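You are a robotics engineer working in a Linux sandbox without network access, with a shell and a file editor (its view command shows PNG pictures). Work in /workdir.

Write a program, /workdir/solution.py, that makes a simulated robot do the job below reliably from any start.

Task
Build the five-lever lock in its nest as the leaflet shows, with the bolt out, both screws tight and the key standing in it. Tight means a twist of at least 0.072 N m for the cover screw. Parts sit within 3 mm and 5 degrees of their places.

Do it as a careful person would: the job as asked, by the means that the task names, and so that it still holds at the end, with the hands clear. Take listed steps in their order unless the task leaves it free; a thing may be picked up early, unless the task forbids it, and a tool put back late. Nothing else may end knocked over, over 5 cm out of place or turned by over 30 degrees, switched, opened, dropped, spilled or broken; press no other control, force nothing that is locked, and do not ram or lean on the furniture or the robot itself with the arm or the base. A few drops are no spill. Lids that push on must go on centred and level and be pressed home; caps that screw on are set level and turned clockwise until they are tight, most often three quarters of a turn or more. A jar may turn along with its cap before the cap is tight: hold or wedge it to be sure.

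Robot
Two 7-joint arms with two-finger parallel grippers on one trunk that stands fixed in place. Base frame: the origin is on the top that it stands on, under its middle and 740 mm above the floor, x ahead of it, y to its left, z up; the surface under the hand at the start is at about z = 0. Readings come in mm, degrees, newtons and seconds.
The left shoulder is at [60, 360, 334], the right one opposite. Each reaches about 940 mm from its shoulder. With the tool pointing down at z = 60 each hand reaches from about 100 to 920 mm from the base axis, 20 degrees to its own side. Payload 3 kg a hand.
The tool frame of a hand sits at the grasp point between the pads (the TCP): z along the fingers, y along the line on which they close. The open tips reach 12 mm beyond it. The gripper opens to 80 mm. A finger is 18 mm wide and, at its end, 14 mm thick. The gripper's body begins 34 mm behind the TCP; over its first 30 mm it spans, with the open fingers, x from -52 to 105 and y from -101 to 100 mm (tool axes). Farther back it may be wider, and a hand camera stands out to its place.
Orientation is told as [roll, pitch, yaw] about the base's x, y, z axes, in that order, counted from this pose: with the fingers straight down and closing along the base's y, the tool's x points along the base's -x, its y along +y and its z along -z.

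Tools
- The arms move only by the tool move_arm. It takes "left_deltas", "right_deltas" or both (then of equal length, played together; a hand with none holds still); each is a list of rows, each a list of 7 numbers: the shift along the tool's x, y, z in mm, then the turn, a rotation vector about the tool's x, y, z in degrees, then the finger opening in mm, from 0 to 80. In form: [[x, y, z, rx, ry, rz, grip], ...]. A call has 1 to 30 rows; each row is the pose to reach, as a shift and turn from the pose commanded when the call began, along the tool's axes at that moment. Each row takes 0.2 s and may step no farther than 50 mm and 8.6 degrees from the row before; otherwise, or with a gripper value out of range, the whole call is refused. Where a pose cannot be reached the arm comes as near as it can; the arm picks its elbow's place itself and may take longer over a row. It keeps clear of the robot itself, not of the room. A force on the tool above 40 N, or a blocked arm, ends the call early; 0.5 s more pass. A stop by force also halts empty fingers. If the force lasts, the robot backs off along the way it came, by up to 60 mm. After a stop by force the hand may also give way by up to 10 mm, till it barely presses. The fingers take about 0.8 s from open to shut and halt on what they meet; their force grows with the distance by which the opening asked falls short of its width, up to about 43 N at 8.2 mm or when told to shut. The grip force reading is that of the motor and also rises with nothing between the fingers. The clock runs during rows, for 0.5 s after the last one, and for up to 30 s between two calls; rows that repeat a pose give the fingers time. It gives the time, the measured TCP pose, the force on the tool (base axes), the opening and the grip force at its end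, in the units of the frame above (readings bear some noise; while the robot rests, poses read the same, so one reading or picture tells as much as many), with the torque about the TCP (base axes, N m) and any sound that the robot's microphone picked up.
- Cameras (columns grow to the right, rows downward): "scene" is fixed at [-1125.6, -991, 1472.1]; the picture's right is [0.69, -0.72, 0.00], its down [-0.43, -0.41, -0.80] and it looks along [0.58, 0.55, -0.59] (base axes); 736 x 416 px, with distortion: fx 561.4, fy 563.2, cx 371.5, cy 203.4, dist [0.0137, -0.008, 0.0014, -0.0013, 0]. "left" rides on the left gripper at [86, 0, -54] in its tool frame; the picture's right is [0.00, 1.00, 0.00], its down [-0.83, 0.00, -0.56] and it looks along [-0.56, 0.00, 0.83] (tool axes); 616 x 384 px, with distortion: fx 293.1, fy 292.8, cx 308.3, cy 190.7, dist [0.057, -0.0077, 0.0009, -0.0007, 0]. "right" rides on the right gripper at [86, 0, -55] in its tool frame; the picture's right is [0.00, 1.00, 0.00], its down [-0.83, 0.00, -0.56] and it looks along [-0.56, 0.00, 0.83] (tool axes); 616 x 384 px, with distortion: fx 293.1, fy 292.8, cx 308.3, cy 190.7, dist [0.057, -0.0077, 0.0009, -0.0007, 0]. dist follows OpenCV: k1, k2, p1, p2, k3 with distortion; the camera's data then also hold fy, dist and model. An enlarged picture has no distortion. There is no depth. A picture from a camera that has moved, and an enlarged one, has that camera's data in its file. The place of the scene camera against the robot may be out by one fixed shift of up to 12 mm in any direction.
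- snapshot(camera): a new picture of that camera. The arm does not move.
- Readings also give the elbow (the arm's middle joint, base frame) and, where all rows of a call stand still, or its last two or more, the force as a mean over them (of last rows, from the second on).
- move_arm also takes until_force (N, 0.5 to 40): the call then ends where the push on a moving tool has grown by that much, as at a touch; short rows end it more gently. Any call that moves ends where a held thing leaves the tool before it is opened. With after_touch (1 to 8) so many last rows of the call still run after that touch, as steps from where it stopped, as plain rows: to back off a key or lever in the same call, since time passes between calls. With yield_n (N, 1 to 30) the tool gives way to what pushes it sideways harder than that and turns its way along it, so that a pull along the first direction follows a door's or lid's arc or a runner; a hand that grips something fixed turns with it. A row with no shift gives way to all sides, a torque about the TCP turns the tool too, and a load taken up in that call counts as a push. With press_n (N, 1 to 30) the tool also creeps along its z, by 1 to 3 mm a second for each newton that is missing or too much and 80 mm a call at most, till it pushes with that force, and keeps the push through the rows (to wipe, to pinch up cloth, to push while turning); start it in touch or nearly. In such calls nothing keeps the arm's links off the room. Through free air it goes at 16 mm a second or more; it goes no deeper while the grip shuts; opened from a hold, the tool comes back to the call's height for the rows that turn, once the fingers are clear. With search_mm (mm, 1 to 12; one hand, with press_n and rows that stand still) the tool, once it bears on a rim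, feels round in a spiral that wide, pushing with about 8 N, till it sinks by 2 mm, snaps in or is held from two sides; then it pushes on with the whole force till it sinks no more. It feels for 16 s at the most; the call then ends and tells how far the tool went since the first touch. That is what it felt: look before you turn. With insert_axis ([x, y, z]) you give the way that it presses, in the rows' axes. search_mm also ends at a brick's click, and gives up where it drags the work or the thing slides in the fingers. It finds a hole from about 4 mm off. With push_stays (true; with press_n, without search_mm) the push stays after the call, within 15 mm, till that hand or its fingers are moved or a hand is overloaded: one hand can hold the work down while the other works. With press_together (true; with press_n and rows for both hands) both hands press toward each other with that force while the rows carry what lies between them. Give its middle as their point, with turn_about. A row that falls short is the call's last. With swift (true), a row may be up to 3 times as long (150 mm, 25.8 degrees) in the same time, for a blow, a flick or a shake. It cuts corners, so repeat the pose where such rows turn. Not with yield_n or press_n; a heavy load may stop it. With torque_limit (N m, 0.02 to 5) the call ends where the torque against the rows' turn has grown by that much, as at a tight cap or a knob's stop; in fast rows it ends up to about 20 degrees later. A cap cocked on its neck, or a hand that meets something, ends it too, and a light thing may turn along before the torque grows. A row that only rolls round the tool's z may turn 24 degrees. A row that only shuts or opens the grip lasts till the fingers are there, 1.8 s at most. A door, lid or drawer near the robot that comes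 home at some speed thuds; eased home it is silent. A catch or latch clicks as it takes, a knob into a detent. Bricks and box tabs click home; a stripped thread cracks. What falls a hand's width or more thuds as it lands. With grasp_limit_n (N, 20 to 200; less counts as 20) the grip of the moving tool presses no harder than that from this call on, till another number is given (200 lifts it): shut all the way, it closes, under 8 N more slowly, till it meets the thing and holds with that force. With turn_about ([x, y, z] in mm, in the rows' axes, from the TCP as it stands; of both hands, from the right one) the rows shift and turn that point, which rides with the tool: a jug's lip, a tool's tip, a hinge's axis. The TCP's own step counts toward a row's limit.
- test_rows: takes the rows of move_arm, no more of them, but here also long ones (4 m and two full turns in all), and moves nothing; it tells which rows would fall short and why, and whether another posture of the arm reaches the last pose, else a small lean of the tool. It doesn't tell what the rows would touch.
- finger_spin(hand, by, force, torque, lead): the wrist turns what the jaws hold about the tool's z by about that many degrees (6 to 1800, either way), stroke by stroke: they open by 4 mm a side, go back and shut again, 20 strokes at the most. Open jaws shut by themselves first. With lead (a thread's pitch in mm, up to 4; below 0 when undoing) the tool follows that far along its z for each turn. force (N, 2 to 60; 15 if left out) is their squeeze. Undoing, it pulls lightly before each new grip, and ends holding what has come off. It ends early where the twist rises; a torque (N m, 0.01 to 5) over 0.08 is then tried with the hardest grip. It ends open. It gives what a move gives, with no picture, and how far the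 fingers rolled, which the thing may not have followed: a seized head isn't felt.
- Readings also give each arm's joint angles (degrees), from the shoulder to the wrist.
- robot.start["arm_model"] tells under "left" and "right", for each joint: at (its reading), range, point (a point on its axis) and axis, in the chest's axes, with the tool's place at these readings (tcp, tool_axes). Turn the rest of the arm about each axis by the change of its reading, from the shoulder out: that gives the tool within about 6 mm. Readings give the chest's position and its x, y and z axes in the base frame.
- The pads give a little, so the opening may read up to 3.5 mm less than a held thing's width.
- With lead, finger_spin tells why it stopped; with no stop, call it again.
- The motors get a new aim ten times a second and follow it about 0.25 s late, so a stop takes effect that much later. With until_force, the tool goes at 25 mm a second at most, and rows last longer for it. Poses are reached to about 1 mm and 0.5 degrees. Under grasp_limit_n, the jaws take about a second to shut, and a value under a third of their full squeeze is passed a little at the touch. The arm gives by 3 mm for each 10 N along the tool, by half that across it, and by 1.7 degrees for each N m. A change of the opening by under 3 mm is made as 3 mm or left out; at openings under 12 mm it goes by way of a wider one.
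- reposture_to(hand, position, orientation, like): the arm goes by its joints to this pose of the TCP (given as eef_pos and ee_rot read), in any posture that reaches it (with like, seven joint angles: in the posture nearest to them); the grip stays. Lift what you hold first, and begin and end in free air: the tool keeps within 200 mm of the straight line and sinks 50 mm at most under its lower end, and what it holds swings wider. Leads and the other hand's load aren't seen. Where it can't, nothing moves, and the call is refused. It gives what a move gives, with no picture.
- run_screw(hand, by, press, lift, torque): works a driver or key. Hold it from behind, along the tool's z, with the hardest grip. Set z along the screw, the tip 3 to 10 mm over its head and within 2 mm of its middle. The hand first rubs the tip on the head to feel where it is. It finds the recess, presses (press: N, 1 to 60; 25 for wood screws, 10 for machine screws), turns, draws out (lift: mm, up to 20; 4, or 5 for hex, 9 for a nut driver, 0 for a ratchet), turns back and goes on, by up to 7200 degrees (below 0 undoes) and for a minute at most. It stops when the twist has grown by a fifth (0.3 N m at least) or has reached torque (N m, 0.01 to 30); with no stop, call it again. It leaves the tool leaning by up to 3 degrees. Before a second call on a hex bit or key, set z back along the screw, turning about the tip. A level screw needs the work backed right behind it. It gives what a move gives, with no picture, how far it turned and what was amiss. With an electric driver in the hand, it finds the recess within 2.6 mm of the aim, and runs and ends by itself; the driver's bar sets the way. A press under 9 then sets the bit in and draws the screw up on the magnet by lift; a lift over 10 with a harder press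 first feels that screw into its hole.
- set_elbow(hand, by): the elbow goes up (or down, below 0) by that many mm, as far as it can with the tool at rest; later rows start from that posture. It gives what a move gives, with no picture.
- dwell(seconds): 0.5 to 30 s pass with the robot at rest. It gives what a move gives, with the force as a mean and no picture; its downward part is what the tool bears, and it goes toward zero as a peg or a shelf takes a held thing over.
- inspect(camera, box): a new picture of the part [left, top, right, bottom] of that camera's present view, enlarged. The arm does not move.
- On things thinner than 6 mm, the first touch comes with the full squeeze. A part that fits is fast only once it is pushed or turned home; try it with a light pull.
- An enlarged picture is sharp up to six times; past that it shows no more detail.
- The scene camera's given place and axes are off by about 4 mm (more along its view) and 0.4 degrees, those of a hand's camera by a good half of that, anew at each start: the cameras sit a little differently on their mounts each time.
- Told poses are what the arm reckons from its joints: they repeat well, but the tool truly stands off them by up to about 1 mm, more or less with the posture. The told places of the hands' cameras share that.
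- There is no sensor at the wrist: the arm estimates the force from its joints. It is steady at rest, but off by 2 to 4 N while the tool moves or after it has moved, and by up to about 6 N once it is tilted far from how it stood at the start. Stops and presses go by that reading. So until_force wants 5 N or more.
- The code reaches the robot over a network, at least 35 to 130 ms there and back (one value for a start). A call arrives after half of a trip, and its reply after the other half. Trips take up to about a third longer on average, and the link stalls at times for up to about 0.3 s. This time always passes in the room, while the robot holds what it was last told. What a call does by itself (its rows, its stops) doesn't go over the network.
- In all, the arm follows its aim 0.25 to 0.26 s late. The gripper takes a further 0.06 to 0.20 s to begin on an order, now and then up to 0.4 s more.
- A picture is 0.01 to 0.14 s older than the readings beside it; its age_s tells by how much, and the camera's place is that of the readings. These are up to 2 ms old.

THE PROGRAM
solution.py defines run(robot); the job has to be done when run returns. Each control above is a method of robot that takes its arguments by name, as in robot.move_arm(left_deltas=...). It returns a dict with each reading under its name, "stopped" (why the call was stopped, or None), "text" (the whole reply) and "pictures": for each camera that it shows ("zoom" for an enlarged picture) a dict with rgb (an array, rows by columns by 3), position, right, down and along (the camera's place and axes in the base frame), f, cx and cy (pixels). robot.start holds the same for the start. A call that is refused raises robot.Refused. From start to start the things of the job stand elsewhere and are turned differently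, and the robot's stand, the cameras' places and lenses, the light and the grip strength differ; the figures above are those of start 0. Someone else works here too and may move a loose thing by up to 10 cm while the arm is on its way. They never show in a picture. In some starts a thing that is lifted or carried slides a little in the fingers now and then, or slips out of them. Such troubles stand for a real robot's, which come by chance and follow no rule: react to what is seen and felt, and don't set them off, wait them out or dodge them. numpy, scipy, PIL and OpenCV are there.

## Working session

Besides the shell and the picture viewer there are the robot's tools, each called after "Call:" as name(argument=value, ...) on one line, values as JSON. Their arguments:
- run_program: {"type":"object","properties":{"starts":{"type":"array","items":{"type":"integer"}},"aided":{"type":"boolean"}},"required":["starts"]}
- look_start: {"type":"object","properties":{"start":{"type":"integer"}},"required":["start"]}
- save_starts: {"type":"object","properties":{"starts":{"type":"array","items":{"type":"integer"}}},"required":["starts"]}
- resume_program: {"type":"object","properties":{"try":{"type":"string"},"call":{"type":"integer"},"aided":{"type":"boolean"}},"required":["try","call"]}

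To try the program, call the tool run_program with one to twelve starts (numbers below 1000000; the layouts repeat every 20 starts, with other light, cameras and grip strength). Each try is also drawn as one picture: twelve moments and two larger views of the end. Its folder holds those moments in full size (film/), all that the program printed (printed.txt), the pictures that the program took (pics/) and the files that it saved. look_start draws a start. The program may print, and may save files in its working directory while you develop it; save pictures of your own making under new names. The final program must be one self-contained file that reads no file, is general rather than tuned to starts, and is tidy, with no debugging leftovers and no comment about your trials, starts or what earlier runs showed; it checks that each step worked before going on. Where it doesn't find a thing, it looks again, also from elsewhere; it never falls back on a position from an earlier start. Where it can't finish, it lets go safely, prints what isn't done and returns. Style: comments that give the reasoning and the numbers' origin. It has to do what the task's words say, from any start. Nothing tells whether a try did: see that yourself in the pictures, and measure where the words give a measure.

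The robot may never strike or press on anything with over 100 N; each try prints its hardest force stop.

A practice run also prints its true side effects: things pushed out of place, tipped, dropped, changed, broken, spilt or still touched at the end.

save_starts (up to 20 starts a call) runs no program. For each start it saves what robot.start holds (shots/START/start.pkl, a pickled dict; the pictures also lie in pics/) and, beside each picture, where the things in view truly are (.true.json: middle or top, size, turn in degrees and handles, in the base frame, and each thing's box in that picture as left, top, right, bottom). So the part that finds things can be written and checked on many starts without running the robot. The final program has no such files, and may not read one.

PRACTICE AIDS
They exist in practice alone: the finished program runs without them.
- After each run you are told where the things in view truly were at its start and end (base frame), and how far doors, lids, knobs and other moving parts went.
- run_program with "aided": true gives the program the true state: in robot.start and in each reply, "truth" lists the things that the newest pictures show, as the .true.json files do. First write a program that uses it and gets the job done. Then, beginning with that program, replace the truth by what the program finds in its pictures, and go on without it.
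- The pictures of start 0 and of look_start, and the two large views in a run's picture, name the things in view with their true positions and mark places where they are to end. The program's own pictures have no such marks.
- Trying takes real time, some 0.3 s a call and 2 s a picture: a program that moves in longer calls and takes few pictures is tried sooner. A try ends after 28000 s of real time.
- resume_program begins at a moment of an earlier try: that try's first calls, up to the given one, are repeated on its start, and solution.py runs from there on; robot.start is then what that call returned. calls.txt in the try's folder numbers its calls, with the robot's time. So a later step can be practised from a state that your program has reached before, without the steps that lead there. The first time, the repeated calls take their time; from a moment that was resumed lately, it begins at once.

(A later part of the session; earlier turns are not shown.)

```bash
cd /workdir; cat src/10_geom.py src/20_shapes.py
```

```text
import collections
import contextlib
import copy
import dataclasses
import functools
import heapq
import itertools
import math

import cv2
import numpy as np
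from scipy.ndimage import gaussian_filter1d
from scipy.spatial.transform import Rotation


# ----------------------------------------------------------------------------------------------
# Poses: 4 x 4 matrices in mm; angles in degrees
# ----------------------------------------------------------------------------------------------

def frame(place=(0, 0, 0), axes=None):
    T = np.eye(4)
    T[:3, 3] = place
    if axes is not None:
        T[:3, :3] = axes
    return T


def shift(x=0.0, y=0.0, z=0.0):
    return frame((x, y, z))


def turn(rx=0.0, ry=0.0, rz=0.0):
    return frame(axes=Rotation.from_rotvec([rx, ry, rz], degrees=True).as_matrix())


def inv(T):
    return frame(-T[:3, :3].T @ T[:3, 3], T[:3, :3].T)


def apply(T, points):
    return np.asarray(points, float) @ T[:3, :3].T + T[:3, 3]


def to_six(T):
    return np.r_[T[:3, 3], Rotation.from_matrix(T[:3, :3]).as_rotvec(degrees=True)]


def from_six(v):
    return shift(*v[:3]) @ turn(*v[3:])


def apart(A, B):
    """Distance (mm) and angle (degrees) between two poses."""
    v = to_six(inv(A) @ B)
    return np.linalg.norm(v[:3]), np.linalg.norm(v[3:])


def between(A, B, share):
    return A @ from_six(share * to_six(inv(A) @ B))


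def raised(T, dz):
    return shift(z=dz) @ T


def heading(T):
    return math.degrees(math.atan2(T[1, 0], T[0, 0]))


def lean(T):
    """Angle between a frame's z and the vertical."""
    return math.degrees(math.acos(np.clip(T[2, 2], -1, 1)))


def steps(A, B, pace, swing=8.0):
    """Poses on the straight way from A to B, at most pace mm and swing degrees apart."""
    distance, angle = apart(A, B)
    n = max(1, math.ceil(distance / pace), math.ceil(angle / swing))
    return [between(A, B, (i + 1) / n) for i in range(n)]


X, Y, Z = np.eye(3)
DOWN = turn(ry=180)  # the tool with its fingers straight down, closing along y


def tool_pose(place, roll=0.0, pitch=0.0, yaw=0.0):
    return frame(place) @ turn(rz=yaw) @ turn(ry=pitch) @ turn(rx=roll) @ DOWN


# ----------------------------------------------------------------------------------------------
# Edge models.  All sizes were measured in enlarged hand-camera pictures, to about 0.1 mm.
# ----------------------------------------------------------------------------------------------

def arc(cx, cy, r, start=0, end=360, n=24):
    a = np.radians(np.linspace(start, end, n + 1))
    if end - start == 360:
        a = a[:-1]
    return list(zip(cx + r * np.cos(a), cy + r * np.sin(a)))


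def box(x0, x1, y0, y1, r=0.0, n=1):
    if not r:
        return [(x1, y1), (x0, y1), (x0, y0), (x1, y0)]
    return (arc(x1 - r, y1 - r, r, 0, 90, n) + arc(x0 + r, y1 - r, r, 90, 180, n)
            + arc(x0 + r, y0 + r, r, 180, 270, n) + arc(x1 - r, y0 + r, r, 270, 360, n))


def keyhole(cx, cy, r, half, length):
    """A circle with a slot toward -y; the outline starts and ends at the slot's far end."""
    a = math.degrees(math.asin(half / r))
    return [(cx + half, cy - length)] + arc(cx, cy, r, a - 90, 270 - a, 14) + [(cx - half, cy - length)]


class Solid:
    """An outline with holes, drawn out from z0 to z1 of its own frame."""

    def __init__(self, outline, holes, z0, z1, pose):
        self.back = inv(pose)
        self.corners = apply(pose, [(x, y, z) for x, y in outline for z in (z0, z1)])
        self.plain = z1 <= 3 and np.ptp(outline, axis=0).prod() > 1600  # a thin, bare plate: small things show on it
        self.lo = np.r_[np.min(outline, 0) - 1, z0]
        self.hi = np.r_[np.max(outline, 0) + 1, z1]
        self.cells = min(10, 1200 / (self.hi - self.lo)[:2].max())  # map cells per mm
        mask = np.zeros(self.cell(self.hi)[::-1] + 2, np.uint8)
        for points, value in [(outline, 1)] + [(hole, 0) for hole in holes]:
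            cv2.fillPoly(mask, [self.cell(np.array(points))], value)
        inside, outside = (cv2.distanceTransform(m, cv2.DIST_L2, 3) for m in (mask, 1 - mask))
        self.depth = (inside - mask - outside) / self.cells  # mm inside the outline

    def cell(self, P):
        return np.round((P[..., :2] - self.lo[:2]) * self.cells).astype(np.int32)

    def distance(self, points):
        """How far each point is from this; below 0 inside."""
        P = apply(self.back, points)
        nearest = np.clip(P, self.lo, self.hi)
        depth = self.depth[tuple(self.cell(nearest).T[::-1])]
        inside = np.minimum(depth, np.minimum(P[:, 2] - self.lo[2], self.hi[2] - P[:, 2]))
        return np.where(inside > 0, -inside, np.sqrt(((P - nearest) ** 2).sum(1) + np.minimum(depth, 0) ** 2))

    def hides(self, points, eye, inset):
        """Whether the sight line from each point to the eye runs deeper than inset through this."""
        P = apply(self.back, points)
        ray = apply(self.back, eye) - P
        length = np.linalg.norm(ray, axis=1)
        ray /= length[:, None]
        ray[np.abs(ray) < 1e-6] = 1e-6
        ta, tb = (self.lo + [0, 0, inset] - P) / ray, (self.hi - [0, 0, inset] - P) / ray
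        t0 = np.maximum(np.minimum(ta, tb).max(1), 0.3)
        t1 = np.minimum(np.maximum(ta, tb).min(1), length)
        hidden = t1 > t0
        if hidden.any():
            t = t0[hidden, None] + (t1 - t0)[hidden, None] * np.linspace(0, 1, 40)
            cell = self.cell(P[hidden, None, :2] + t[..., None] * ray[hidden, None, :2])
            hidden[hidden] = (self.depth[cell[..., 1], cell[..., 0]] > inset).any(1)
        return hidden


class Shape:
    """Points along the edges of a thing, about step mm apart, and the solids that it is made of."""

    def __init__(self, step):
        self.step = step
        self.points, self.along = np.zeros((0, 3)), np.zeros((0, 3))
        self.faces = np.zeros((0, 2, 3))  # set on round surfaces, which show an edge only in outline
        self.solids, self.fixings = [], []
        self.pose = np.eye(4)  # frame in which the next pieces are given

    def line(self, a, b, faces=((0, 0, 0), (0, 0, 0))):
        a, b = apply(self.pose, [a, b])
        length = np.linalg.norm(b - a)
        if length > 0.05:
            n = max(1, round(length / self.step))
            self.points = np.r_[self.points, a + (np.arange(n)[:, None] + 0.5) / n * (b - a)]
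            self.along = np.r_[self.along, [(b - a) / length] * n]
            self.faces = np.r_[self.faces, [np.array(faces) @ self.pose[:3, :3].T] * n]

    def loop(self, outline, z, closed=True):
        for a, b in zip(outline, outline[1:] + outline[:1] * closed):
            self.line((*a, z), (*b, z))

    def solid(self, outline, z0, z1, holes=()):
        self.solids.append(Solid(outline, holes, z0, z1, self.pose))

    def fix(self, places, z):
        """The heads of the screws that hold it to the bench."""
        for x, y in places:
            self.solid(arc(x, y, 4.5), z, z + 3)
            self.fixings.append((x, y, z))

    def prism(self, outline, z0, z1, holes=(), foot=True):
        self.solid(outline, z0, z1, holes)
        for points in (outline, *holes):
            self.loop(points, z1)
            if foot:
                self.loop(points, z0)
            side = np.roll(points, -1, 0) - np.array(points)
            normals = np.c_[side[:, 1], -side[:, 0], 0 * side[:, 0]] / np.linalg.norm(side, axis=1)[:, None]
            for p, before, after in zip(points, np.roll(normals, 1, 0), normals):
                smooth = before @ after > 0.6
                self.line((*p, z0), (*p, z1), (before * smooth, after * smooth))

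    def lathe(self, profile, rings, n=24):
        """A turned body from (radius, z) pairs; rings lists the pairs that show as circles."""
        for (r0, z0), (r1, z1) in zip(profile, profile[1:]):
            self.solid(arc(0, 0, min(r0, r1)), z0, z1)
            for a in np.arange(n) * 2 * np.pi / n:
                faces = [((z1 - z0) * np.cos(b), (z1 - z0) * np.sin(b), r0 - r1) for b in (a - np.pi / n, a + np.pi / n)]
                self.line((r0 * np.cos(a), r0 * np.sin(a), z0), (r1 * np.cos(a), r1 * np.sin(a), z1), faces)
        for i in rings:
            self.loop(arc(0, 0, profile[i][0], n=n), profile[i][1])

    def ball(self):
        """Middle and radius of a ball round the whole."""
        points = np.concatenate([self.points] + [solid.corners for solid in self.solids])
        middle = (points.min(0) + points.max(0)) / 2
        return middle, np.linalg.norm(points - middle, axis=1).max()

    def distance(self, points):
        return np.min([solid.distance(points) for solid in self.solids], 0)

    def hides(self, points, eye, inset):
        hidden = np.zeros(len(points), bool)
        for solid in self.solids:
            hidden |= solid.hides(points, eye, inset)
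        return hidden

    def showing(self, eye, most=10000):
        """Indices of edge points that an eye at this place sees, thinned out to about so many."""
        sight = eye - self.points
        sight /= np.linalg.norm(sight, axis=1)[:, None]
        in_outline = np.einsum('nij,nj->ni', self.faces, sight).prod(1) <= 0
        end_on = np.abs((self.along * sight).sum(1)) > 0.97
        k = np.flatnonzero(in_outline & ~end_on)
        k = k[::1 + len(k) // most]
        return k[~self.hides(self.points[k], eye, 0.15)]


# The case's frame: origin on the bench under its middle, x from the bolt's opening toward the
# pivot, y away from the keyhole.
FLOOR, RIM, BOSS_TOP = 11.0, 32.4, 30.0
PIVOT = (34.0, 12.0)
KEYHOLE = (1.0, -19.0)
BOSSES = ((47.0, 31.0), (-47.0, -31.0))
ROOM_CORNER = shift(-600, 450) @ turn(rz=90)  # the nest is screwed to a bench that stands in a corner


def case_shape():
    s = Shape(1.5)
    outer = box(-58, 58, -42, 42, 3, 3)
    inner = [(-58, 25.6), (-55, 25.6), (-55, 39), (55, 39), (55, -39), (-55, -39), (-55, -1.6), (-58, -1.6)]
    s.solid(outer, 0, FLOOR)
    s.prism(outer[:8] + inner + outer[8:], FLOOR, RIM, foot=False)
    s.loop(inner, FLOOR, closed=False)
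    for x, y in BOSSES:
        s.prism(arc(x, y, 5), FLOOR, BOSS_TOP - 0.5, [arc(x, y, 2.35)], foot=False)
    s.prism(arc(*PIVOT, 3.5), FLOOR, 26.5, foot=False)
    s.prism(arc(*PIVOT, 1.65), 26.5, 29.75, foot=False)
    s.prism(keyhole(*KEYHOLE, 10.65, 7.95, 11) + keyhole(*KEYHOLE, 8.05, 5.1, 11)[::-1], FLOOR, 13.9, foot=False)
    return s


def corners(x, y):
    return list(itertools.product((-x, x), (-y, y)))


def nest_shape():
    """In the case's frame."""
    s = Shape(3.0)
    s.prism(box(-80, 80, -62.2, 62.2), 0, 8, foot=False)
    for sx, sy in corners(1, 1):
        corner = ((45, 42.3), (58.3, 42.3), (58.3, 30), (64.3, 30), (64.3, 48.3), (45, 48.3))
        s.solid([(sx * x, sy * y) for x, y in corner], 8, 16)
    s.fix(corners(73, 55), 8)
    return s


def rack_shape():
    s = Shape(3.0)
    s.prism(box(-155, 155, -42, 42), 0, 4, foot=False)
    for y in (-10.2, 19.9):
        s.prism(box(-140, 140, y - 3, y + 3), 4, 12, foot=False)
    s.fix(corners(148, 35), 4)
    return s


def block_shape():
    s = Shape(1.5)
    s.prism(box(-57, 57, -18.5, 18.5), 0, 3.5, foot=False)
    s.prism(box(-42, 42, -18.5, 18.5), 3.5, 27, foot=False)
    for x in (-4, -30):
        s.loop(arc(x, 2, 2.5, n=8), 27)
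    s.fix(corners(50.5, 11.7), 3.5)
    return s


def leaflet_shape():
    """An A3 sheet that leans back toward +x on a folded foot."""
    s = Shape(6.0)
    sheet = [(-96, -210, 0), (-96, 210, 0), (47, 210, 265), (47, -210, 265)]
    for a, b in zip(sheet, sheet[1:] + sheet[:1]):
        s.line(a, b)
    s.pose = turn(rx=90)
    s.solid([(-96, 0), (47, 265), (96, 0)], -210, 210)
    return s


def carton_shape():
    s = Shape(4.0)
    s.prism(box(-80, 80, -60, 60), 0, 90)
    return s


def post_shape(*stages):
    """A stack of cylinders, each given as (radius, top)."""
    s = Shape(30.0)
    for radius, top in stages:
        s.prism(arc(0, 0, radius), 0, top, foot=False)
    return s


def bolt_head_shape():
    s = Shape(1.0)
    s.prism(box(-57, -21.7, -13, 13, 0.8), 0, 18)
    return s


def bolt_shape():
    s = bolt_head_shape()
    s.prism(box(-21.7, 56.9, -11, 11), 0, 2.9, [arc(49.3, 0, 4.1, -90, 90, 4) + arc(36.4, 0, 4.1, 90, 270, 4)])
    s.prism(box(2.2, 6.2, -2, 2), 2.9, 15.2)  # the stump
    s.loop(box(3.2, 5.2, -1, 1), 17.9)
    return s


def lever_shape(belly, gate):
    """Origin in the pivot hole.  The five differ in the belly's depth and the gate's place."""
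    s = Shape(0.9)
    outline = ([(-54, 12), (-54, -12), (-40, -12), (-35.8, -12 - belly), (-27.8, -12 - belly), (-20.3, -12)]
               + arc(0, 0, 8, -72, 72, 6) + [(-20.1, 12)])
    window = [(-48.6, 5.9), (-48.6, -5.9), (-41.3, -5.9), (-41.3, gate - 2.25), (-35.6, gate - 2.25), (-35.6, -5.9),
              (-28.4, -5.9), (-28.4, 5.9), (-35.6, 5.9), (-35.6, gate + 2.25), (-41.3, gate + 2.25), (-41.3, 5.9)]
    s.prism(outline, 0, 2, [window, arc(0, 0, 4.15, n=8)], foot=False)
    s.loop(arc(*DOT, 7), 2)
    for side in (-1, 1):  # the spring
        s.loop([(x + 0.38 * side, y + 0.5 * side) for x, y in ((1.1, 7.6), (-8.2, 16.1), (-22.6, 25.1))], 1.7, False)
    return s


def curtain_shape():
    s = Shape(0.6)
    s.prism(keyhole(0, 0, 7.5, 4.6, 11.4) + keyhole(0, 0, 3.4, 2.1, 11.4)[::-1], 0, 18.5)
    return s


def cover_shape(s):
    """Add the cover to the shape s."""
    x, y = KEYHOLE
    s.prism(box(-54.55, 54.55, -38.6, 38.6, 1.5), 0, 2.4, [arc(*b, 3.0, n=8) for b in BOSSES])
    s.prism(arc(x, y, 8.4, 0, 180, 8) + arc(x, y - 8.1, 8.4, 180, 360, 8), 2.4, 14.3, [keyhole(x, y, 3.42, 2.05, 11.7)])
    s.prism(box(-40.2, 4.0, 11.95, 24.1), 2.3, 2.4, foot=False)  # the label
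    return s


def shut_case_shape():
    s = case_shape()
    s.pose = shift(z=BOSS_TOP)
    return cover_shape(s)


def screw_shape(shank=True):
    """An M5 x 12 pan head screw; origin under the head, z from the tip toward the head."""
    s = Shape(0.5)
    if shank:
        s.lathe([(1.75, -12), (2.45, -10.8), (2.45, 0)], [0])
    s.lathe([(4.6, 0), (4.6, 3.0), (3.4, 4.2)], [0, 1, 2])
    return s


def key_shape():
    """Origin at the tip, z up the shaft, the bit toward -y as in the keyhole."""
    s = Shape(0.7)
    s.lathe([(1.9, 0), (2.9, 1.5), (2.9, 52.3)], [0, 1])
    s.pose = turn(ry=-90)  # from here on, x runs up the shaft
    cuts = [(3.9 + 2.32 * (i + end), -depth) for i, depth in enumerate((9.7, 7.3, 8.9, 10.5, 8.1)) for end in (0, 1)]
    s.prism([(3.9, -2), *cuts, (15.5, -2)], -1.3, 1.3)
    s.prism(arc(63.1, 0, 13), -2, 2, [arc(65.1, 0, 6.5)])
    return s


def driver_shape():
    """Origin at the tip, z toward the handle's end."""
    s = Shape(1.5)
    s.lathe([(0.8, 0), (2.85, 4.2), (3.0, 15.8), (3.05, 100)], [2])
    s.lathe([(6, 100), (10.6, 103), (12.3, 106), (13.1, 110), (12.1, 121), (12.4, 126.3), (14.2, 136), (15.9, 148),
             (16.2, 189), (15.9, 196), (15.0, 199), (12.8, 202), (7, 205)], [5, 8])
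    return s


@functools.lru_cache(maxsize=None)
def jaws_shape(gap):
    """Both fingers in the tool's frame: the pads' sharp edges, and the whole as a screen."""
    s = Shape(0.5)
    for side in (-1, 1):
        s.pose = shift(y=side * gap / 2)
        for a, b in (((8.96, 9.47, -4.7), (8.87, 9.53, 8.4)), ((8.82, 14.47, -4.8), (8.62, 14.45, 8.3)),
                     ((8.95, 8.8, -5.70), (8.75, 1.0, -5.57)), ((-8.75, 0.9, -5.58), (-8.82, 7.9, -5.74)),
                     ((6.91, 1.0, 10.97), (7.02, 8.9, 11.10))):
            s.line(np.multiply(a, (1, side, 1)), np.multiply(b, (1, side, 1)))
        s.pose = s.pose @ frame(axes=[[0, 0, 1], [1, 0, 0], [0, 1, 0]])
        outline = [(-0.4, 12), (15, 12), (15, -5), (40, -36), (22, -36), (8, -6.2), (-0.4, -6.2)]
        s.solid([(side * y, z) for y, z in outline], -9.5, 9.5)
    return s


DOT = (-16.4, 0.0)
CASE, NEST, RACK, BLOCK = case_shape(), nest_shape(), rack_shape(), block_shape()
LEAFLET, CARTON = leaflet_shape(), carton_shape()
ARM_FOOT, MAST = post_shape((92, 30), (82, 140), (65, 400)), post_shape((46, 40), (22, 300))
BOLT, BOLT_HEAD, CURTAIN = bolt_shape(), bolt_head_shape(), curtain_shape()
COVER, SHUT_CASE = cover_shape(Shape(1.0)), shut_case_shape()
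SCREW, HEAD, KEY, DRIVER = screw_shape(), screw_shape(shank=False), key_shape(), driver_shape()
# In the leaflet's order, steps 3 to 7, lowest first.
LEVERS = {'red': lever_shape(1.15, -2.9), 'green': lever_shape(4.7, 3.05), 'white': lever_shape(2.35, -1.45),
          'blue': lever_shape(0.0, 1.55), 'black': lever_shape(3.55, 0.05)}
```

```bash
cd /workdir; cat src/30_vision.py
```

```text
# ----------------------------------------------------------------------------------------------
# Seeing: fit an edge model to pictures
# ----------------------------------------------------------------------------------------------

def told_camera(picture):
    axes = np.array([picture['right'], picture['down'], picture['along']], float).T
    return frame(picture['position'], Rotation.from_matrix(axes).as_matrix())


class View:
    """An undistorted picture, the pose of its camera (eye), and the hand that took it."""

    def __init__(self, picture, eye, hand, tool):
        self.rgb = picture['rgb']
        self.image = cv2.GaussianBlur(self.rgb.astype(np.float32), (0, 0), 0.6)
        self.eye, self.hand, self.tool = eye, hand, tool
        self.screens = [(jaws_shape(hand.gap), tool)]  # (shape, pose) of what blocks the sight
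        self.gap = hand.gap  #DEV
        self.focal, self.centre = picture['f'], np.array([picture['cx'], picture['cy']], float)
        self.size = np.array(self.rgb.shape[1::-1])

    def project(self, points):
        Q = apply(inv(self.eye), points)
        return self.centre + self.focal * Q[..., :2] / np.maximum(Q[..., 2:], 1)

    def inside(self, pixels, margin=3):
        return (pixels > margin).all(-1) & (pixels < self.size - 1 - margin).all(-1)

    def colours(self, pixels):
        pixels = pixels.astype(np.float32)
        return cv2.remap(self.image, pixels[..., 0], pixels[..., 1], cv2.INTER_LINEAR, borderMode=cv2.BORDER_REPLICATE)

    def scale(self, points):
        """Pixels per mm at these points."""
        return self.focal / np.linalg.norm(points - self.eye[:3, 3], axis=-1)

    def screened(self, points, screens=()):
        hidden = np.zeros(len(points), bool)
        for shape, T in [*self.screens, *screens]:
            back = inv(T)
            P, eye = apply(back, points), apply(back, self.eye[:3, 3])
            middle, radius = shape.ball
            ray = (P - eye) / np.linalg.norm(P - eye, axis=1)[:, None]
            near = np.linalg.norm(np.cross(ray, middle - eye), axis=1) < radius
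            if near.any():
                hidden[near] |= shape.hides(P[near], eye, -0.05)
        return hidden

    def unexplained(self, screens=(), margin=0.0):
        """A mask of the picture without the screens and so many mm round them."""
        mask = np.ones(self.size[::-1], np.uint8)
        for shape, T in [*self.screens, *screens]:
            width = int(np.clip(margin * self.scale(T[:3, 3]), 2, 12))
            for solid in shape.solids:
                if not solid.plain and apply(inv(self.eye) @ T, solid.corners)[:, 2].min() > 20:
                    hull = cv2.convexHull(self.project(apply(T, solid.corners)).astype(np.int32))
                    cv2.fillPoly(mask, [hull], 0)
                    cv2.polylines(mask, [hull], True, 0, 2 * width)
            for pixel in self.project(apply(T, shape.points)).astype(int).tolist():
                cv2.circle(mask, pixel, width, 0, -1)
        return mask

    def visible(self, shape, T, screens=()):
        """Indices of the edge points that should show."""
        k = shape.showing(apply(inv(T), self.eye[:3, 3]))
        k = k[self.inside(self.project(apply(T, shape.points[k])))]
        return k[~self.screened(apply(T, shape.points[k]), screens)]

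    def tangents(self, shape, T, k):
        pixels = self.project(apply(T, shape.points[k]))
        step = self.project(apply(T, shape.points[k] + 0.1 * shape.along[k])) - pixels
        return pixels, step / np.linalg.norm(step, axis=1)[:, None]

    def edges(self, shape, T, k, reach):
        """The best picture edge within reach mm across each point: its pixel, normal and a weight of 0 to 1."""
        pixels, tangent = self.tangents(shape, T, k)
        normal = np.c_[-tangent[:, 1], tangent[:, 0]]
        scale = np.median(self.scale(apply(T, shape.points[k])))
        r = max(reach * scale, 1.5)
        s = np.arange(-int(r + 5), int(r + 5) + 1)
        across = pixels[:, None] + s[None, :, None] * normal[:, None]
        spread = 0.3 * min(shape.step * scale, 10)
        profile = np.mean([self.colours(across + a * spread * tangent[:, None]) for a in (-1, -0.5, 0, 0.5, 1)], 0)
        slope = np.linalg.norm(gaussian_filter1d(profile, 0.9, axis=1, order=1), axis=2)
        peak = (slope > np.roll(slope, 1, 1)) & (slope >= np.roll(slope, -1, 1)) & (np.abs(s) <= r)
        # Near edges count for more, and strong ones only a little more, so that highlights don't win.
        j = (peak * np.minimum(slope, 3 + 0.25 * slope) * np.exp(-(s / r) ** 2)).argmax(1)
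        i = np.arange(len(k))
        a, b, c = slope[i, j - 1], slope[i, j], slope[i, (j + 1) % len(s)]
        offset = s[j] + np.clip(0.5 * (a - c) / np.minimum(a - 2 * b + c, -1e-6), -0.5, 0.5)
        grain = max(0.5, 1.5 * np.percentile(slope, 30))
        weight = peak[i, j] * np.clip((b - grain) / (2 * grain), 0, 1)
        return pixels + offset[:, None] * normal, normal, weight

    def agreement(self, shape, T, screens=()):
        """The share of the expected edges that are there, with the right direction."""
        k = self.visible(shape, T, screens)
        if len(k) < 5:
            return 0.0
        pixels, tangent = self.tangents(shape, T, k)
        found, normal, weight = self.edges(shape, T, k, 0.35)
        across, along = (np.linalg.norm(self.colours((found + step)[None]) - self.colours((found - step)[None]), axis=2)[0]
                         for step in (normal, tangent))
        # A pose that is mostly out of sight must not pass on a few edges.
        expected = max(len(k), 0.4 * len(shape.showing(apply(inv(T), self.eye[:3, 3]))))
        return (weight * (across > 1.5 * along)).sum() / expected


class Fit:
    """A pose found in pictures; its quality is the share of the expected edges that were there."""

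    def __init__(self, pose, views, shape, screens=()):
        self.pose, self.views = pose, views
        self.quality = np.mean([view.agreement(shape, pose, screens) for view in views])
        # Hidden edges count against a fit here, or one that is sunk into a screen would win.
        self.merit = self.quality + np.mean([view.agreement(shape, pose) for view in views])
        self.shape = shape  #DEV


def best(fits):
    return max(fits, key=lambda fit: fit.merit, default=None)


def refine(views, shape, guess, spread, reaches=(2.0, 1.2, 0.8, 0.5, 0.35, 0.3), screens=(), about=None):
    """Move the guess till the shape's edges lie on those of the pictures.

    spread tells how far it is likely to be off (mm and degrees), along and about the axes of the
    frame `about`; by default those of the base, at the shape's origin.
    """
    about = frame(guess[:3, 3]) if about is None else about
    rest = inv(about) @ guess
    prior = np.diag(1 / np.square(np.asarray(spread, float)))
    x = np.zeros(6)
    for reach in reaches:
        T = about @ from_six(x) @ rest
        nudged = [about @ from_six(x + 0.01 * e) @ rest for e in np.eye(6)]
        H, g = prior.copy(), -prior @ x
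        for view in views:
            k = view.visible(shape, T, screens)
            if len(k) < 5:
                continue
            found, normal, weight = view.edges(shape, T, k, reach)
            scale = view.scale(apply(T, shape.points[k]))
            misses = [((view.project(apply(U, shape.points[k])) - found) * normal).sum(1) / scale for U in [T] + nudged]
            J = (np.array(misses[1:]) - misses[0]).T / 0.01
            # Neighbouring points share their errors, so each counts as good to 0.3 mm only.
            weight = weight / (1 + (misses[0] / (0.5 * reach)) ** 2) ** 2 / 0.3 ** 2
            H += J.T @ (weight[:, None] * J)
            g -= J.T @ (weight * misses[0])
        x += np.linalg.solve(H, g)
    return Fit(about @ from_six(x) @ rest, views, shape, screens)


def scan(view, shape, guesses, reach, cell, keep=4, mask=None, plane=np.eye(4)):
    """Slide each guessed pose up to reach mm along the plane's x and y; return the best (score, pose).

    The picture is redrawn on a few planes at the heights of the shape's edges, where sliding the
    thing just shifts its edges.  The score compares edge directions only, so it depends on neither
    light nor colour.
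    """
    eye = apply(inv(plane), view.eye[:3, 3])
    centre = apply(inv(plane) @ guesses[0], shape.ball[0])
    spacing = 1.5 * cell * abs(eye[2] - centre[2]) / reach  # keeps the parallax under a cell
    templates = []
    for T in guesses:
        k = shape.showing(apply(inv(T), view.eye[:3, 3]), 160)
        U = inv(plane) @ T
        ray, along = apply(U, shape.points[k]) - eye, shape.along[k] @ U[:3, :3].T
        layer = np.round((eye[2] + ray[:, 2] - centre[2]) / spacing).astype(int)
        ray /= ray[:, 2:]
        spot = eye + ray * (centre[2] + layer * spacing - eye[2])[:, None]
        along = along - ray * along[:, 2:]
        doubled = np.exp(2j * np.arctan2(along[:, 1], along[:, 0]))
        direction = np.round(np.angle(doubled) / np.pi * 6).astype(int) % 12
        crosswise = (doubled * doubled.sum().conj()).real < 0
        templates.append(np.c_[crosswise, layer, direction, np.round((spot - centre)[:, :2] / cell).astype(int)])
    r, pad = math.ceil(reach / cell), int(np.abs(np.concatenate(templates)[:, 3:]).max())
    zoom = min(1.0, 1.3 / (cell * view.scale(apply(plane, centre))))
    image, mask = (cv2.resize(a, None, fx=zoom, fy=zoom, interpolation=cv2.INTER_AREA)
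                   for a in (view.image, np.float32(view.unexplained() if mask is None else mask)))
    square = np.array(box(-1, 1, -1, 1), np.float32) * (r + pad)

    @functools.lru_cache(maxsize=None)
    def field(layer):
        pixels = view.project(apply(plane, centre + np.c_[square * cell, [layer * spacing] * 4]))
        warp = cv2.getPerspectiveTransform(square + (r + pad), ((pixels + 0.5) * zoom - 0.5).astype(np.float32))
        flat, seen = (cv2.warpPerspective(a, warp, (2 * (r + pad) + 1,) * 2, flags=cv2.INTER_LINEAR | cv2.WARP_INVERSE_MAP)
                      for a in (image, mask))
        gx, gy = cv2.Sobel(flat, -1, 1, 0, scale=1 / 8), cv2.Sobel(flat, -1, 0, 1, scale=1 / 8)
        xx, yy, xy = (cv2.transform(a * b, np.ones((1, 3))) for a, b in ((gx, gx), (gy, gy), (gx, gy)))
        norm = xx + yy + 12 + 4 * np.median((xx + yy)[::4, ::4])
        return [cv2.GaussianBlur(cv2.erode(seen, None) * a / norm, (0, 0), 0.8) for a in (yy - xx, -2 * xy)]

    @functools.lru_cache(maxsize=None)
    def response(layer, direction):
        a = direction * np.pi / 6
        return cv2.addWeighted(field(layer)[0], 100 * np.cos(a), field(layer)[1], 100 * np.sin(a), 0, dtype=cv2.CV_16S)

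    peaks = []
    for T, template in zip(guesses, templates):
        sums = np.zeros((2, 2 * r + 1, 2 * r + 1), np.int16)
        for group, layer, direction, u, v in (template + (0, 0, 0, pad, pad)).tolist():
            sums[group] += response(layer, direction)[v:v + 2 * r + 1, u:u + 2 * r + 1]
        # Lengthwise and crosswise edges both have to be there, or any long line would score well.
        score = cv2.multiply(np.maximum(sums[0], 0), sums[1], dtype=cv2.CV_32F)
        full = 100 ** 2 * (np.bincount(template[:, 0], minlength=2) + 2).prod()
        for _ in range(min(keep, math.ceil(reach / shape.ball[1]))):
            _, top, _, (u, v) = cv2.minMaxLoc(score)
            peaks.append((math.sqrt(max(top, 0) / full), plane @ shift((u - r) * cell, (v - r) * cell) @ inv(plane) @ T))
            cv2.circle(score, (u, v), int(shape.ball[1] / cell), 0, -1)
    return distinct(peaks, shape, 4 * cell, keep)


def distinct(peaks, shape, within, keep):
    """The best of these (score, pose), without those whose points all lie near a better one's."""
    probes, kept, seen = shape.points[::len(shape.points) // 12], [], []
    for score, T in sorted(peaks, key=lambda peak: -peak[0]):
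        P = apply(T, probes)
        if len(kept) < keep and all(np.linalg.norm(P - Q, axis=1).max() > within for Q in seen):
            kept.append((score, T))
            seen.append(P)
    return kept


def spun(shape, T, cell, sweep=180):
    """The pose T, turned about the vertical in steps that move no point by more than 2.5 cells."""
    middle, radius = shape.ball
    n = math.ceil(math.radians(sweep) * radius / (2.5 * cell))
    about = frame(apply(T, middle))
    return [about @ turn(rz=a) @ inv(about) @ T for a in np.linspace(-sweep, sweep, 2 * n + 1)[sweep == 180:]]


def hue_match(view, shape, T, reach=0.0):
    """Slide a pose by up to reach mm till it covers a patch whose hue differs from the ground; return (score, pose).

    This is for bright steel: its rim mirrors the bench, and its shadow has sharper edges than it has itself.
    """
    eye, middle, cell = view.eye[:3, 3], apply(T, shape.ball[0]), 0.35
    sight = (middle - eye) / np.linalg.norm(middle - eye)
    across = np.linalg.svd(sight[None])[2][1:]
    n, r = round((shape.ball[1] + 2) / cell), round(reach / cell)
    grid = middle + cell * np.dstack(np.mgrid[-n - r:n + r + 1, -n - r:n + r + 1]) @ across
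    hue = np.log(cv2.GaussianBlur(view.colours(view.project(grid)), (0, 0), 0.7) + 6)
    hue -= hue.mean(2, keepdims=True)
    inner = np.s_[r:r + 2 * n + 1, r:r + 2 * n + 1]
    behind = apply(inv(T), eye + 1.5 * (grid[inner].reshape(-1, 3) - eye))
    body = np.uint8(shape.hides(behind, apply(inv(T), eye), -0.1)).reshape(2 * n + 1, -1)
    inside, outside = (cell * cv2.distanceTransform(mask, cv2.DIST_L2, 3) for mask in (body, 1 - body))
    core, halo = inside > 1, (outside > 0) & (outside < 2)
    ground = np.median(hue[inner][halo], 0)
    contrast = np.linalg.norm(hue[inner][core] - ground, axis=1)
    grey = np.median(hue[inner][core][contrast >= np.median(contrast)], 0)
    alike = np.exp(-(np.linalg.norm(hue - grey, axis=2) / max(0.6 * np.linalg.norm(grey - ground), 0.07)) ** 4)
    scores = cv2.matchTemplate(np.float32(alike), np.float32(core / core.sum() - halo / halo.sum()), cv2.TM_CCORR)
    _, score, _, (v, u) = cv2.minMaxLoc(scores)
    ray = middle + cell * np.array([u - r, v - r]) @ across - eye
    return score, shift(*(eye + ray * (middle - eye)[2] / ray[2] - middle)) @ T


def spots(view, screens, z=4.0, keep=12):
    """Places at height z where something small and unexplained shows: (strength, place), best first."""
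    mask = view.unexplained(screens, 3.0)
    gx, gy = (cv2.Sobel(view.image.mean(2), -1, *order, scale=1 / 8) for order in ((1, 0), (0, 1)))
    weight = mask / (gx * gx + gy * gy + 25)
    px = view.focal / (view.eye[2, 3] - z)
    xx, yy, xy = (cv2.GaussianBlur(a * weight, (0, 0), 4 * px) for a in (gx * gx, gy * gy, gx * gy))
    strength = (xx + yy) / 2 - np.hypot((xx - yy) / 2, xy)  # great only where edges run in all directions
    found = []
    for _ in range(keep):
        _, top, _, pixel = cv2.minMaxLoc(strength)
        ray = view.eye[:3, :3] @ np.r_[(pixel - view.centre) / view.focal, 1]
        found.append((top, view.eye[:3, 3] + ray * (z - view.eye[2, 3]) / ray[2]))
        cv2.circle(strength, pixel, int(18 * px), 0, -1)
    return found
```

```bash
cd /workdir; cat src/40_room.py
```

```text
# ----------------------------------------------------------------------------------------------
# The things on the bench, how the parts are held, and how much room there is
# ----------------------------------------------------------------------------------------------

class Thing:
    """cell is the grid (mm) on which it is searched for; rests are the ways it can lie, the usual one first."""

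    def __init__(self, name, shape, cell=3.0, rests=(np.eye(4),), pose=None):
        self.name, self.shape, self.cell, self.rests, self.pose = name, shape, cell, rests, pose

    def middle(self):
        return apply(self.pose, self.shape.ball[0])

    def matches(self, view, T):
        return True

    def likeness(self, view, T):
        return view.agreement(self.shape, T)

    def fit(self, views, T, spread, screens):
        return refine(views, self.shape, T, spread, screens=screens, about=frame(apply(T, self.shape.ball[0])))


@dataclasses.dataclass(eq=False)
class Hold:
    """The pads close along the axis on the point; they reach so far below it, and the part's faces so far above it."""
    point: tuple
    axis: np.ndarray
    width: float
    below: float
    above: float
    skew: float = 0  # the jaws may stand askew by this angle, for shutting them swings a light part round
    steepest: float = 90  # the most that the tool may lean


class Part(Thing):
    """A thing to build in.  place is given in the case's frame; it is lined up entry mm above that."""
    pitches = (20, 10, 30, 0, 40, -10, 46, -20, -30)  # best first: the camera sees more from higher up
    squeeze = 200  # N, the hardest grip
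    sink = -0.6  # how far the fingertips may reach below its underside
    let_go = 0.0  # how far above its place it is released
    slack = 6  # how much the jaws open for that
    doubt = 4  # how far it may be seen to have slid along the camera's line of sight
    rolls = ()  # where it is round, it can roll between the pads about these axes of its own
    tip = 22  # from how steep a tilt it still falls flat when it is let go on the bench
    loose = (1.8, 1.6, 3, 4)  # how far off its place it may seem: sideways, in height, tilted and turned

    def __init__(self, name, shape, cell, rests, holds, place, entry):
        super().__init__(name, shape, cell, rests)
        self.holds, self.place, self.entry = holds, place, entry
        self.flats = rests[:1]  # the ways in which it is put down on the bench
        self.sure = False  # whether its pose is good enough to plan a grasp

    def goals(self, case):
        return [(case @ self.place, 0)]

    def nearest_goal(self, goal, T):
        """Of the goals that are as good as this one, the one nearest to the pose T."""
        return goal

    def resting(self, case):
        """Where it comes to lie once it is let go in its place."""
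        return case @ self.place

    def tidied(self, T):
        """Of the poses that look alike, the one that the holds are meant for."""
        return T

    def is_home(self, case):
        """Within the task's 3 mm and 5 degrees; a part that hangs on a rim is 2.4 mm or more too high."""
        return self.within(self.resting(case))

    def within(self, goal):
        off = to_six(inv(goal) @ self.pose)
        return (np.abs([np.hypot(*off[:2]), off[2], np.hypot(*off[3:5]), off[5]]) < self.loose).all()

    def set_downs(self, flat):
        """Poses on the bench from which it falls into this one, each with its tilt.

        Near the bench the tool can swing through only 80 degrees, too few to right a part that has toppled.
        """
        if self.pose[2, :3] @ flat[2, :3] > 0.7:
            return [(flat, 0)]
        about = frame(self.shape.ball[0])
        tilted = [(flat @ about @ turn(*(a * hold.axis)) @ inv(about), abs(a))
                  for hold in self.holds for a in np.multiply((-0.5, 0.5, -1, 1), self.tip)]
        return [(flat, 0)] + [(raised(T, -apply(T, self.shape.points)[:, 2].min()), a) for T, a in tilted]


class Lever(Part):
    sink = 1.8  # its edges are only 2 mm high
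    slack = 4  # the case's wall stands right behind one finger
    tip = 74
    loose = (2.0, 2.8, 3.5, 5)  # one that hangs on a pin is 5.7 mm or more too high
    # Colour of each dot against the brass round it: logarithms of the ratios in red, green and blue.
    DOTS = {'red': (-0.14, -1.01, -0.39), 'green': (-1.28, -0.25, -0.14), 'white': (-0.02, 0.16, 0.82),
            'blue': (-1.27, -0.65, 0.76), 'black': (-1.26, -1.08, -0.37)}

    def __init__(self, colour, level):
        holds = [Hold((-47, 0, 1), Y, 24, 2.8, 1), Hold((-23, 0, 1), X, 62, 2.8, 1)]
        # The pack starts on the bolt's 2.9 mm tail and grows by 2.3 mm a lever; the pivot ends at z = 30.
        z = FLOOR + 3 + 2.3 * level
        super().__init__(colour + ' lever', LEVERS[colour], 1.3, [np.eye(4), shift(z=2) @ turn(rx=180)], holds,
                         shift(*PIVOT, z) @ turn(rz=1.5), 32 - z)  # turned a little, to make room at the wall
        self.colour = colour
        self.let_go = max(2.5, 18.5 - z)  # on both pins by then, and the fingers' shanks still clear the rim

    def resting(self, case):
        return case @ frame(self.place[:3, 3])

    def matches(self, view, T):
        if lean(T) > 90:
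            return True
        dot = [(x, y, 2) for r in (1.5, 3, 4.5) for x, y in arc(*DOT, r, n=12)]
        brass = [(x, y, 2) for x in np.linspace(-52, -26, 12) for y in (-9, 9)]
        dot, brass = (np.median(view.colours(view.project(apply(T, P))[None])[0], 0) + 5 for P in (dot, brass))
        off = np.log(dot / brass) - np.array(list(self.DOTS.values()))
        off -= 0.6 * off.mean(1, keepdims=True)  # brass shines, so its brightness tells less than its hue
        return list(self.DOTS)[np.linalg.norm(off, axis=1).argmin()] == self.colour


class Curtain(Part):
    rolls = (Z,)

    def tidied(self, T):
        return T @ shift(z=18.5) @ turn(ry=180) if lean(T) > 100 else T  # both ends are alike


class Screw(Part):
    """It is taken by the head with the tool leaning one way, and stands upright once the tool leans the other."""
    pitches = (50, 45, 40, -30, -25, 15, 0)
    squeeze = 20
    let_go = 0.1
    doubt = 0  # it is too small for that
    tip = 50

    def __init__(self, name, boss):
        holds = [Hold((0, 0, 1.5), turn(rz=a)[:3, 1], 9.2, 4, 1.5) for a in (0, 90, 45, 135)]
        holds += [Hold((0, 0, 1.5), Y, 9.2, 4, 1.5, skew) for skew in (-22, 22)]
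        # End to end, along a wall.  A leaning pad bears with its corner only, so then it has to be centred.
        holds += [Hold((0, y, -3.7), turn(ry=13)[:3, 2], 16.9, 4, 1.5, 0, 90 if abs(y) < 3 else 10) for y in (0, -2, 2, -5.5, 5.5)]
        # Lying, it rests on its head's rim and its tip.  Its place here is only the start of the
        # thread: the tip 4 mm into the hole.
        super().__init__(name, SCREW, 0.7, [shift(z=4.5) @ turn(ry=77), shift(z=4.2) @ turn(ry=180)], holds,
                         shift(*boss, RIM + 8), 6.5)
        self.hole = shift(*boss, RIM)

    def likeness(self, view, T):
        return view.agreement(SCREW, T) + 2 * hue_match(view, SCREW, T)[0]

    def fit(self, views, T, spread, screens):
        """By its edges, or by its hue and then only the nearest edges, whichever fits better."""
        fits = [super().fit(views, T, spread, screens)]
        if len(views) == 1:
            about = frame(apply(T, SCREW.ball[0]))
            turned = [about @ turn(rz=a + b) @ inv(about) @ T for a in (0, -5, 5, -10, 10) for b in (0, 180)]
            T = max((hue_match(views[0], SCREW, U, 3) for U in turned), key=lambda match: match[0])[1]
        fits.append(refine(views, SCREW, T, np.minimum(spread, (0.15, 0.15, 0.3, 3, 3, 1)), (0.5, 0.4, 0.3), screens,
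                           frame(apply(T, SCREW.ball[0]))))
        for fit in fits:
            hue = np.mean([hue_match(view, SCREW, fit.pose)[0] for view in views])
            fit.edge, fit.hue = fit.quality, hue  #DEV
            fit.quality, fit.merit = max(fit.quality, (fit.quality + hue) / 2), fit.merit + 4 * hue
        return best(fits)

    def goals(self, case):
        return [(case @ self.place @ turn(rz=a), 0) for a in range(0, 360, 30)]

    def nearest_goal(self, goal, T):
        return goal @ turn(rz=heading(inv(goal) @ T))

    def resting(self, case):
        return raised(case @ self.hole, 5)  # on the first turn of the thread

    def tidied(self, T):
        x, y = -T[2, :2] if 15 < lean(T) < 165 else T[0, :2]
        return T @ turn(rz=math.degrees(math.atan2(y, x)))

    def is_home(self, case):
        x, y, z = (inv(case @ self.hole) @ self.pose)[:3, 3]
        return np.hypot(x, y) < 1.8 and -1.5 < z < 8 and lean(self.pose) < 10


class Key(Part):
    """It is taken by the bow's rim, so that the camera sees its face and not just its edge."""
    pitches = (0, 10, 20, -10, 30, 40, -20, 46, -30)
    rolls = (X,)
    loose = (2.0, 3.0, 4, 5)  # one that stands on the curtain or the levers is 5 mm or more too high

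    def __init__(self):
        super().__init__('key', KEY, 1.2, [np.eye(4), shift(z=3) @ turn(ry=90), shift(z=3) @ turn(ry=-90)],
                         [Hold((0, 0, 63.1), turn(rx=a)[:3, 1], 26, 6, 6) for a in (0, 28, -28)], shift(*KEYHOLE, FLOOR), 36)
        self.flats = self.rests[1:]

    def is_home(self, case):
        """The bit doesn't show once it is in, but it goes in only the right way round."""
        return any(self.within(self.resting(case) @ turn(rz=a)) for a in (0, 180))


def lock_parts():
    """The loose parts in the leaflet's order, steps 2 to 11."""
    bolt = Part('bolt', BOLT, 2.0, [np.eye(4), shift(z=13) @ turn(rx=90), shift(z=13) @ turn(rx=-90)],
                # By the heavy head; the tips stay 6.5 mm up, clear of the tail and of the nest's brackets.
                # Where the head lies too near the robot, the stump will do.
                [Hold((-39.35, 0, 12), X, 35.3, 5.5, 6), Hold((-53.5, 0, 12), Y, 26, 5.5, 6), Hold((-29, 0, 12), Y, 26, 5.5, 6),
                 Hold((4.2, 0, 10), X, 4, 5.5, 5), Hold((4.2, 0, 10), Y, 4, 5.5, 5)],
                shift(-14.9, 12, FLOOR), 23.5)  # thrown out: the pivot stands in the slot's inner end
    levers = [Lever(colour, level) for level, colour in enumerate(LEVERS)]
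    toppled = [shift(z=7.5) @ turn(ry=90) @ turn(rz=a) for a in (-15, 195, 90, -90)]
    holds = [Hold((0, 0, 12.5), X, 15, 6, 6), Hold((0, -1.95, 12.5), Y, 18.9, 6, 6)]
    holds += [Hold((1.3 * side, -2.1, 12.5), turn(rz=15 * side)[:3, 1], 19.7, 6, 6) for side in (-1, 1)]  # level once it has toppled
    holds += [Hold((0, -2, 9.25), Z, 18.5, 6, 6)]
    curtain = Curtain('curtain', CURTAIN, 1.0, [np.eye(4), *toppled], holds, shift(*KEYHOLE, FLOOR), 5)
    cover = Part('cover', COVER, 2.5, [np.eye(4)],  # by the escutcheon
                 [Hold((1, -23, 9), X, 16.8, 5.4, 5.3), Hold((1, -23, 9), Y, 24.9, 5.4, 5.3)], shift(z=BOSS_TOP), 5)
    screws = [Screw('screw %d' % (i + 1), boss) for i, boss in enumerate(BOSSES)]
    return bolt, levers, curtain, cover, screws, Key()


def skin(*ranges, step):
    """Points on the faces of a box."""
    P = np.stack(np.meshgrid(*(np.linspace(a, b, 1 + math.ceil((b - a) / step)) for a, b in ranges)), -1).reshape(-1, 3)
    return P[((P == P.min(0)) | (P == P.max(0))).any(1)]


def padded(points, room):
    return np.c_[points, np.full(len(points), room)]


PAD = skin((-9, 9), (0, 14.5), (-5.7, 12), step=2.3)  # a fingertip, with y counted from its gripping face


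@functools.lru_cache(maxsize=None)
def hand_skin(opening):
    """Points on the hand in the tool's frame, each with the room that it should keep."""
    shank = skin((-9.5, 9.5), (8, 15), (-36, -5.7), step=4)
    shank[:, 1] += (-5.7 - shank[:, 2]) / 30 * (14 + 11 * (shank[:, 1] - 8) / 7)
    finger = np.r_[padded(PAD, 0), padded(shank, 1.5)] + (0, opening / 2, 0, 0)
    camera = skin((24, 109), (-25, 25), (-90, -49), step=8)
    camera[:, 2] = np.minimum(camera[:, 2], np.interp(camera[:, 0], (95, 109), (-49, -68)))
    body = np.r_[skin((-24, 24), (-102, 102), (-100, -34), step=8), skin((-52.5, -30), (-16, 16), (-80, -45), step=8), camera]
    wrist = [(x, y, z) for z in range(-260, -100, 15) for x, y in arc(0, 0, 50 if z > -150 else 62)]
    return np.r_[finger, finger * (1, -1, 1, 1), padded(body, 3), padded(wrist, 8)]


def moved(T, points):
    """Apply a pose to padded points."""
    return np.c_[apply(T, points[:, :3]), points[:, 3]]


def grasp(part, hold, sign, pitch):
    """The tool's pose for this hold, leaning by pitch about the line on which the jaws close."""
    y = part.pose[:3, :3] @ hold.axis * sign
    x = np.cross(y, Z) / np.linalg.norm(np.cross(y, Z))
    axes = np.c_[x, y, np.cross(x, y)]
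    point = apply(part.pose, hold.point)
    below = min(hold.below, ((point - apply(part.pose, part.shape.points)) @ axes[:, 2]).max() + part.sink)
    tool = tool_pose((0, 0, 0), pitch=pitch)
    face = apply(tool, PAD[PAD[:, 1] == 0])
    lowest = face[:, 2].min()
    middle = face[face[:, 2] < lowest + below + hold.above, 0].mean()  # of the pads' share that bears
    return frame(point, turn(rz=hold.skew)[:3, :3] @ axes) @ shift(-middle, 0, -below - lowest) @ tool


class Room:
    def __init__(self, things, corner=None):
        self.things, self.corner = things, corner  # the corner's x and y point into the two walls

    def screens(self, *without):
        return [(thing.shape, thing.pose) for thing in self.things if thing.pose is not None and thing not in without]

    def gap_under(self, part):
        """How far the part seems to float over what lies under its middle."""
        x, y, top = part.middle()
        column = np.array([(x, y, z) for z in np.arange(0, max(top + 3, 1), 0.3)])
        inside = np.any([shape.distance(apply(inv(T), column)) <= 0 for shape, T in self.screens(part)
                         if np.linalg.norm(apply(T, shape.ball[0]) - column[0]) < shape.ball[1] + top] + [column[:, 2] == 0], 0)
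        return apply(part.pose, part.shape.points)[:, 2].min() - column[inside, 2].max()

    def to_walls(self, points):
        return math.inf if self.corner is None else -(apply(inv(self.corner), points[:, :3])[:, :2] + points[:, 3:]).max()

    def clearance(self, points, *without):
        """The least room (mm, up to 30) between padded points and the walls, the bench or anything on it."""
        least = min(30.0, (points[:, 2] - points[:, 3]).min(), self.to_walls(points))
        for shape, T in self.screens(*without):
            middle, radius = shape.ball
            near = points[np.linalg.norm(points[:, :3] - apply(T, middle), axis=1) - points[:, 3] < radius + least]
            if len(near):
                least = min(least, (shape.distance(apply(inv(T), near[:, :3])) - near[:, 3]).min())
        return least
```

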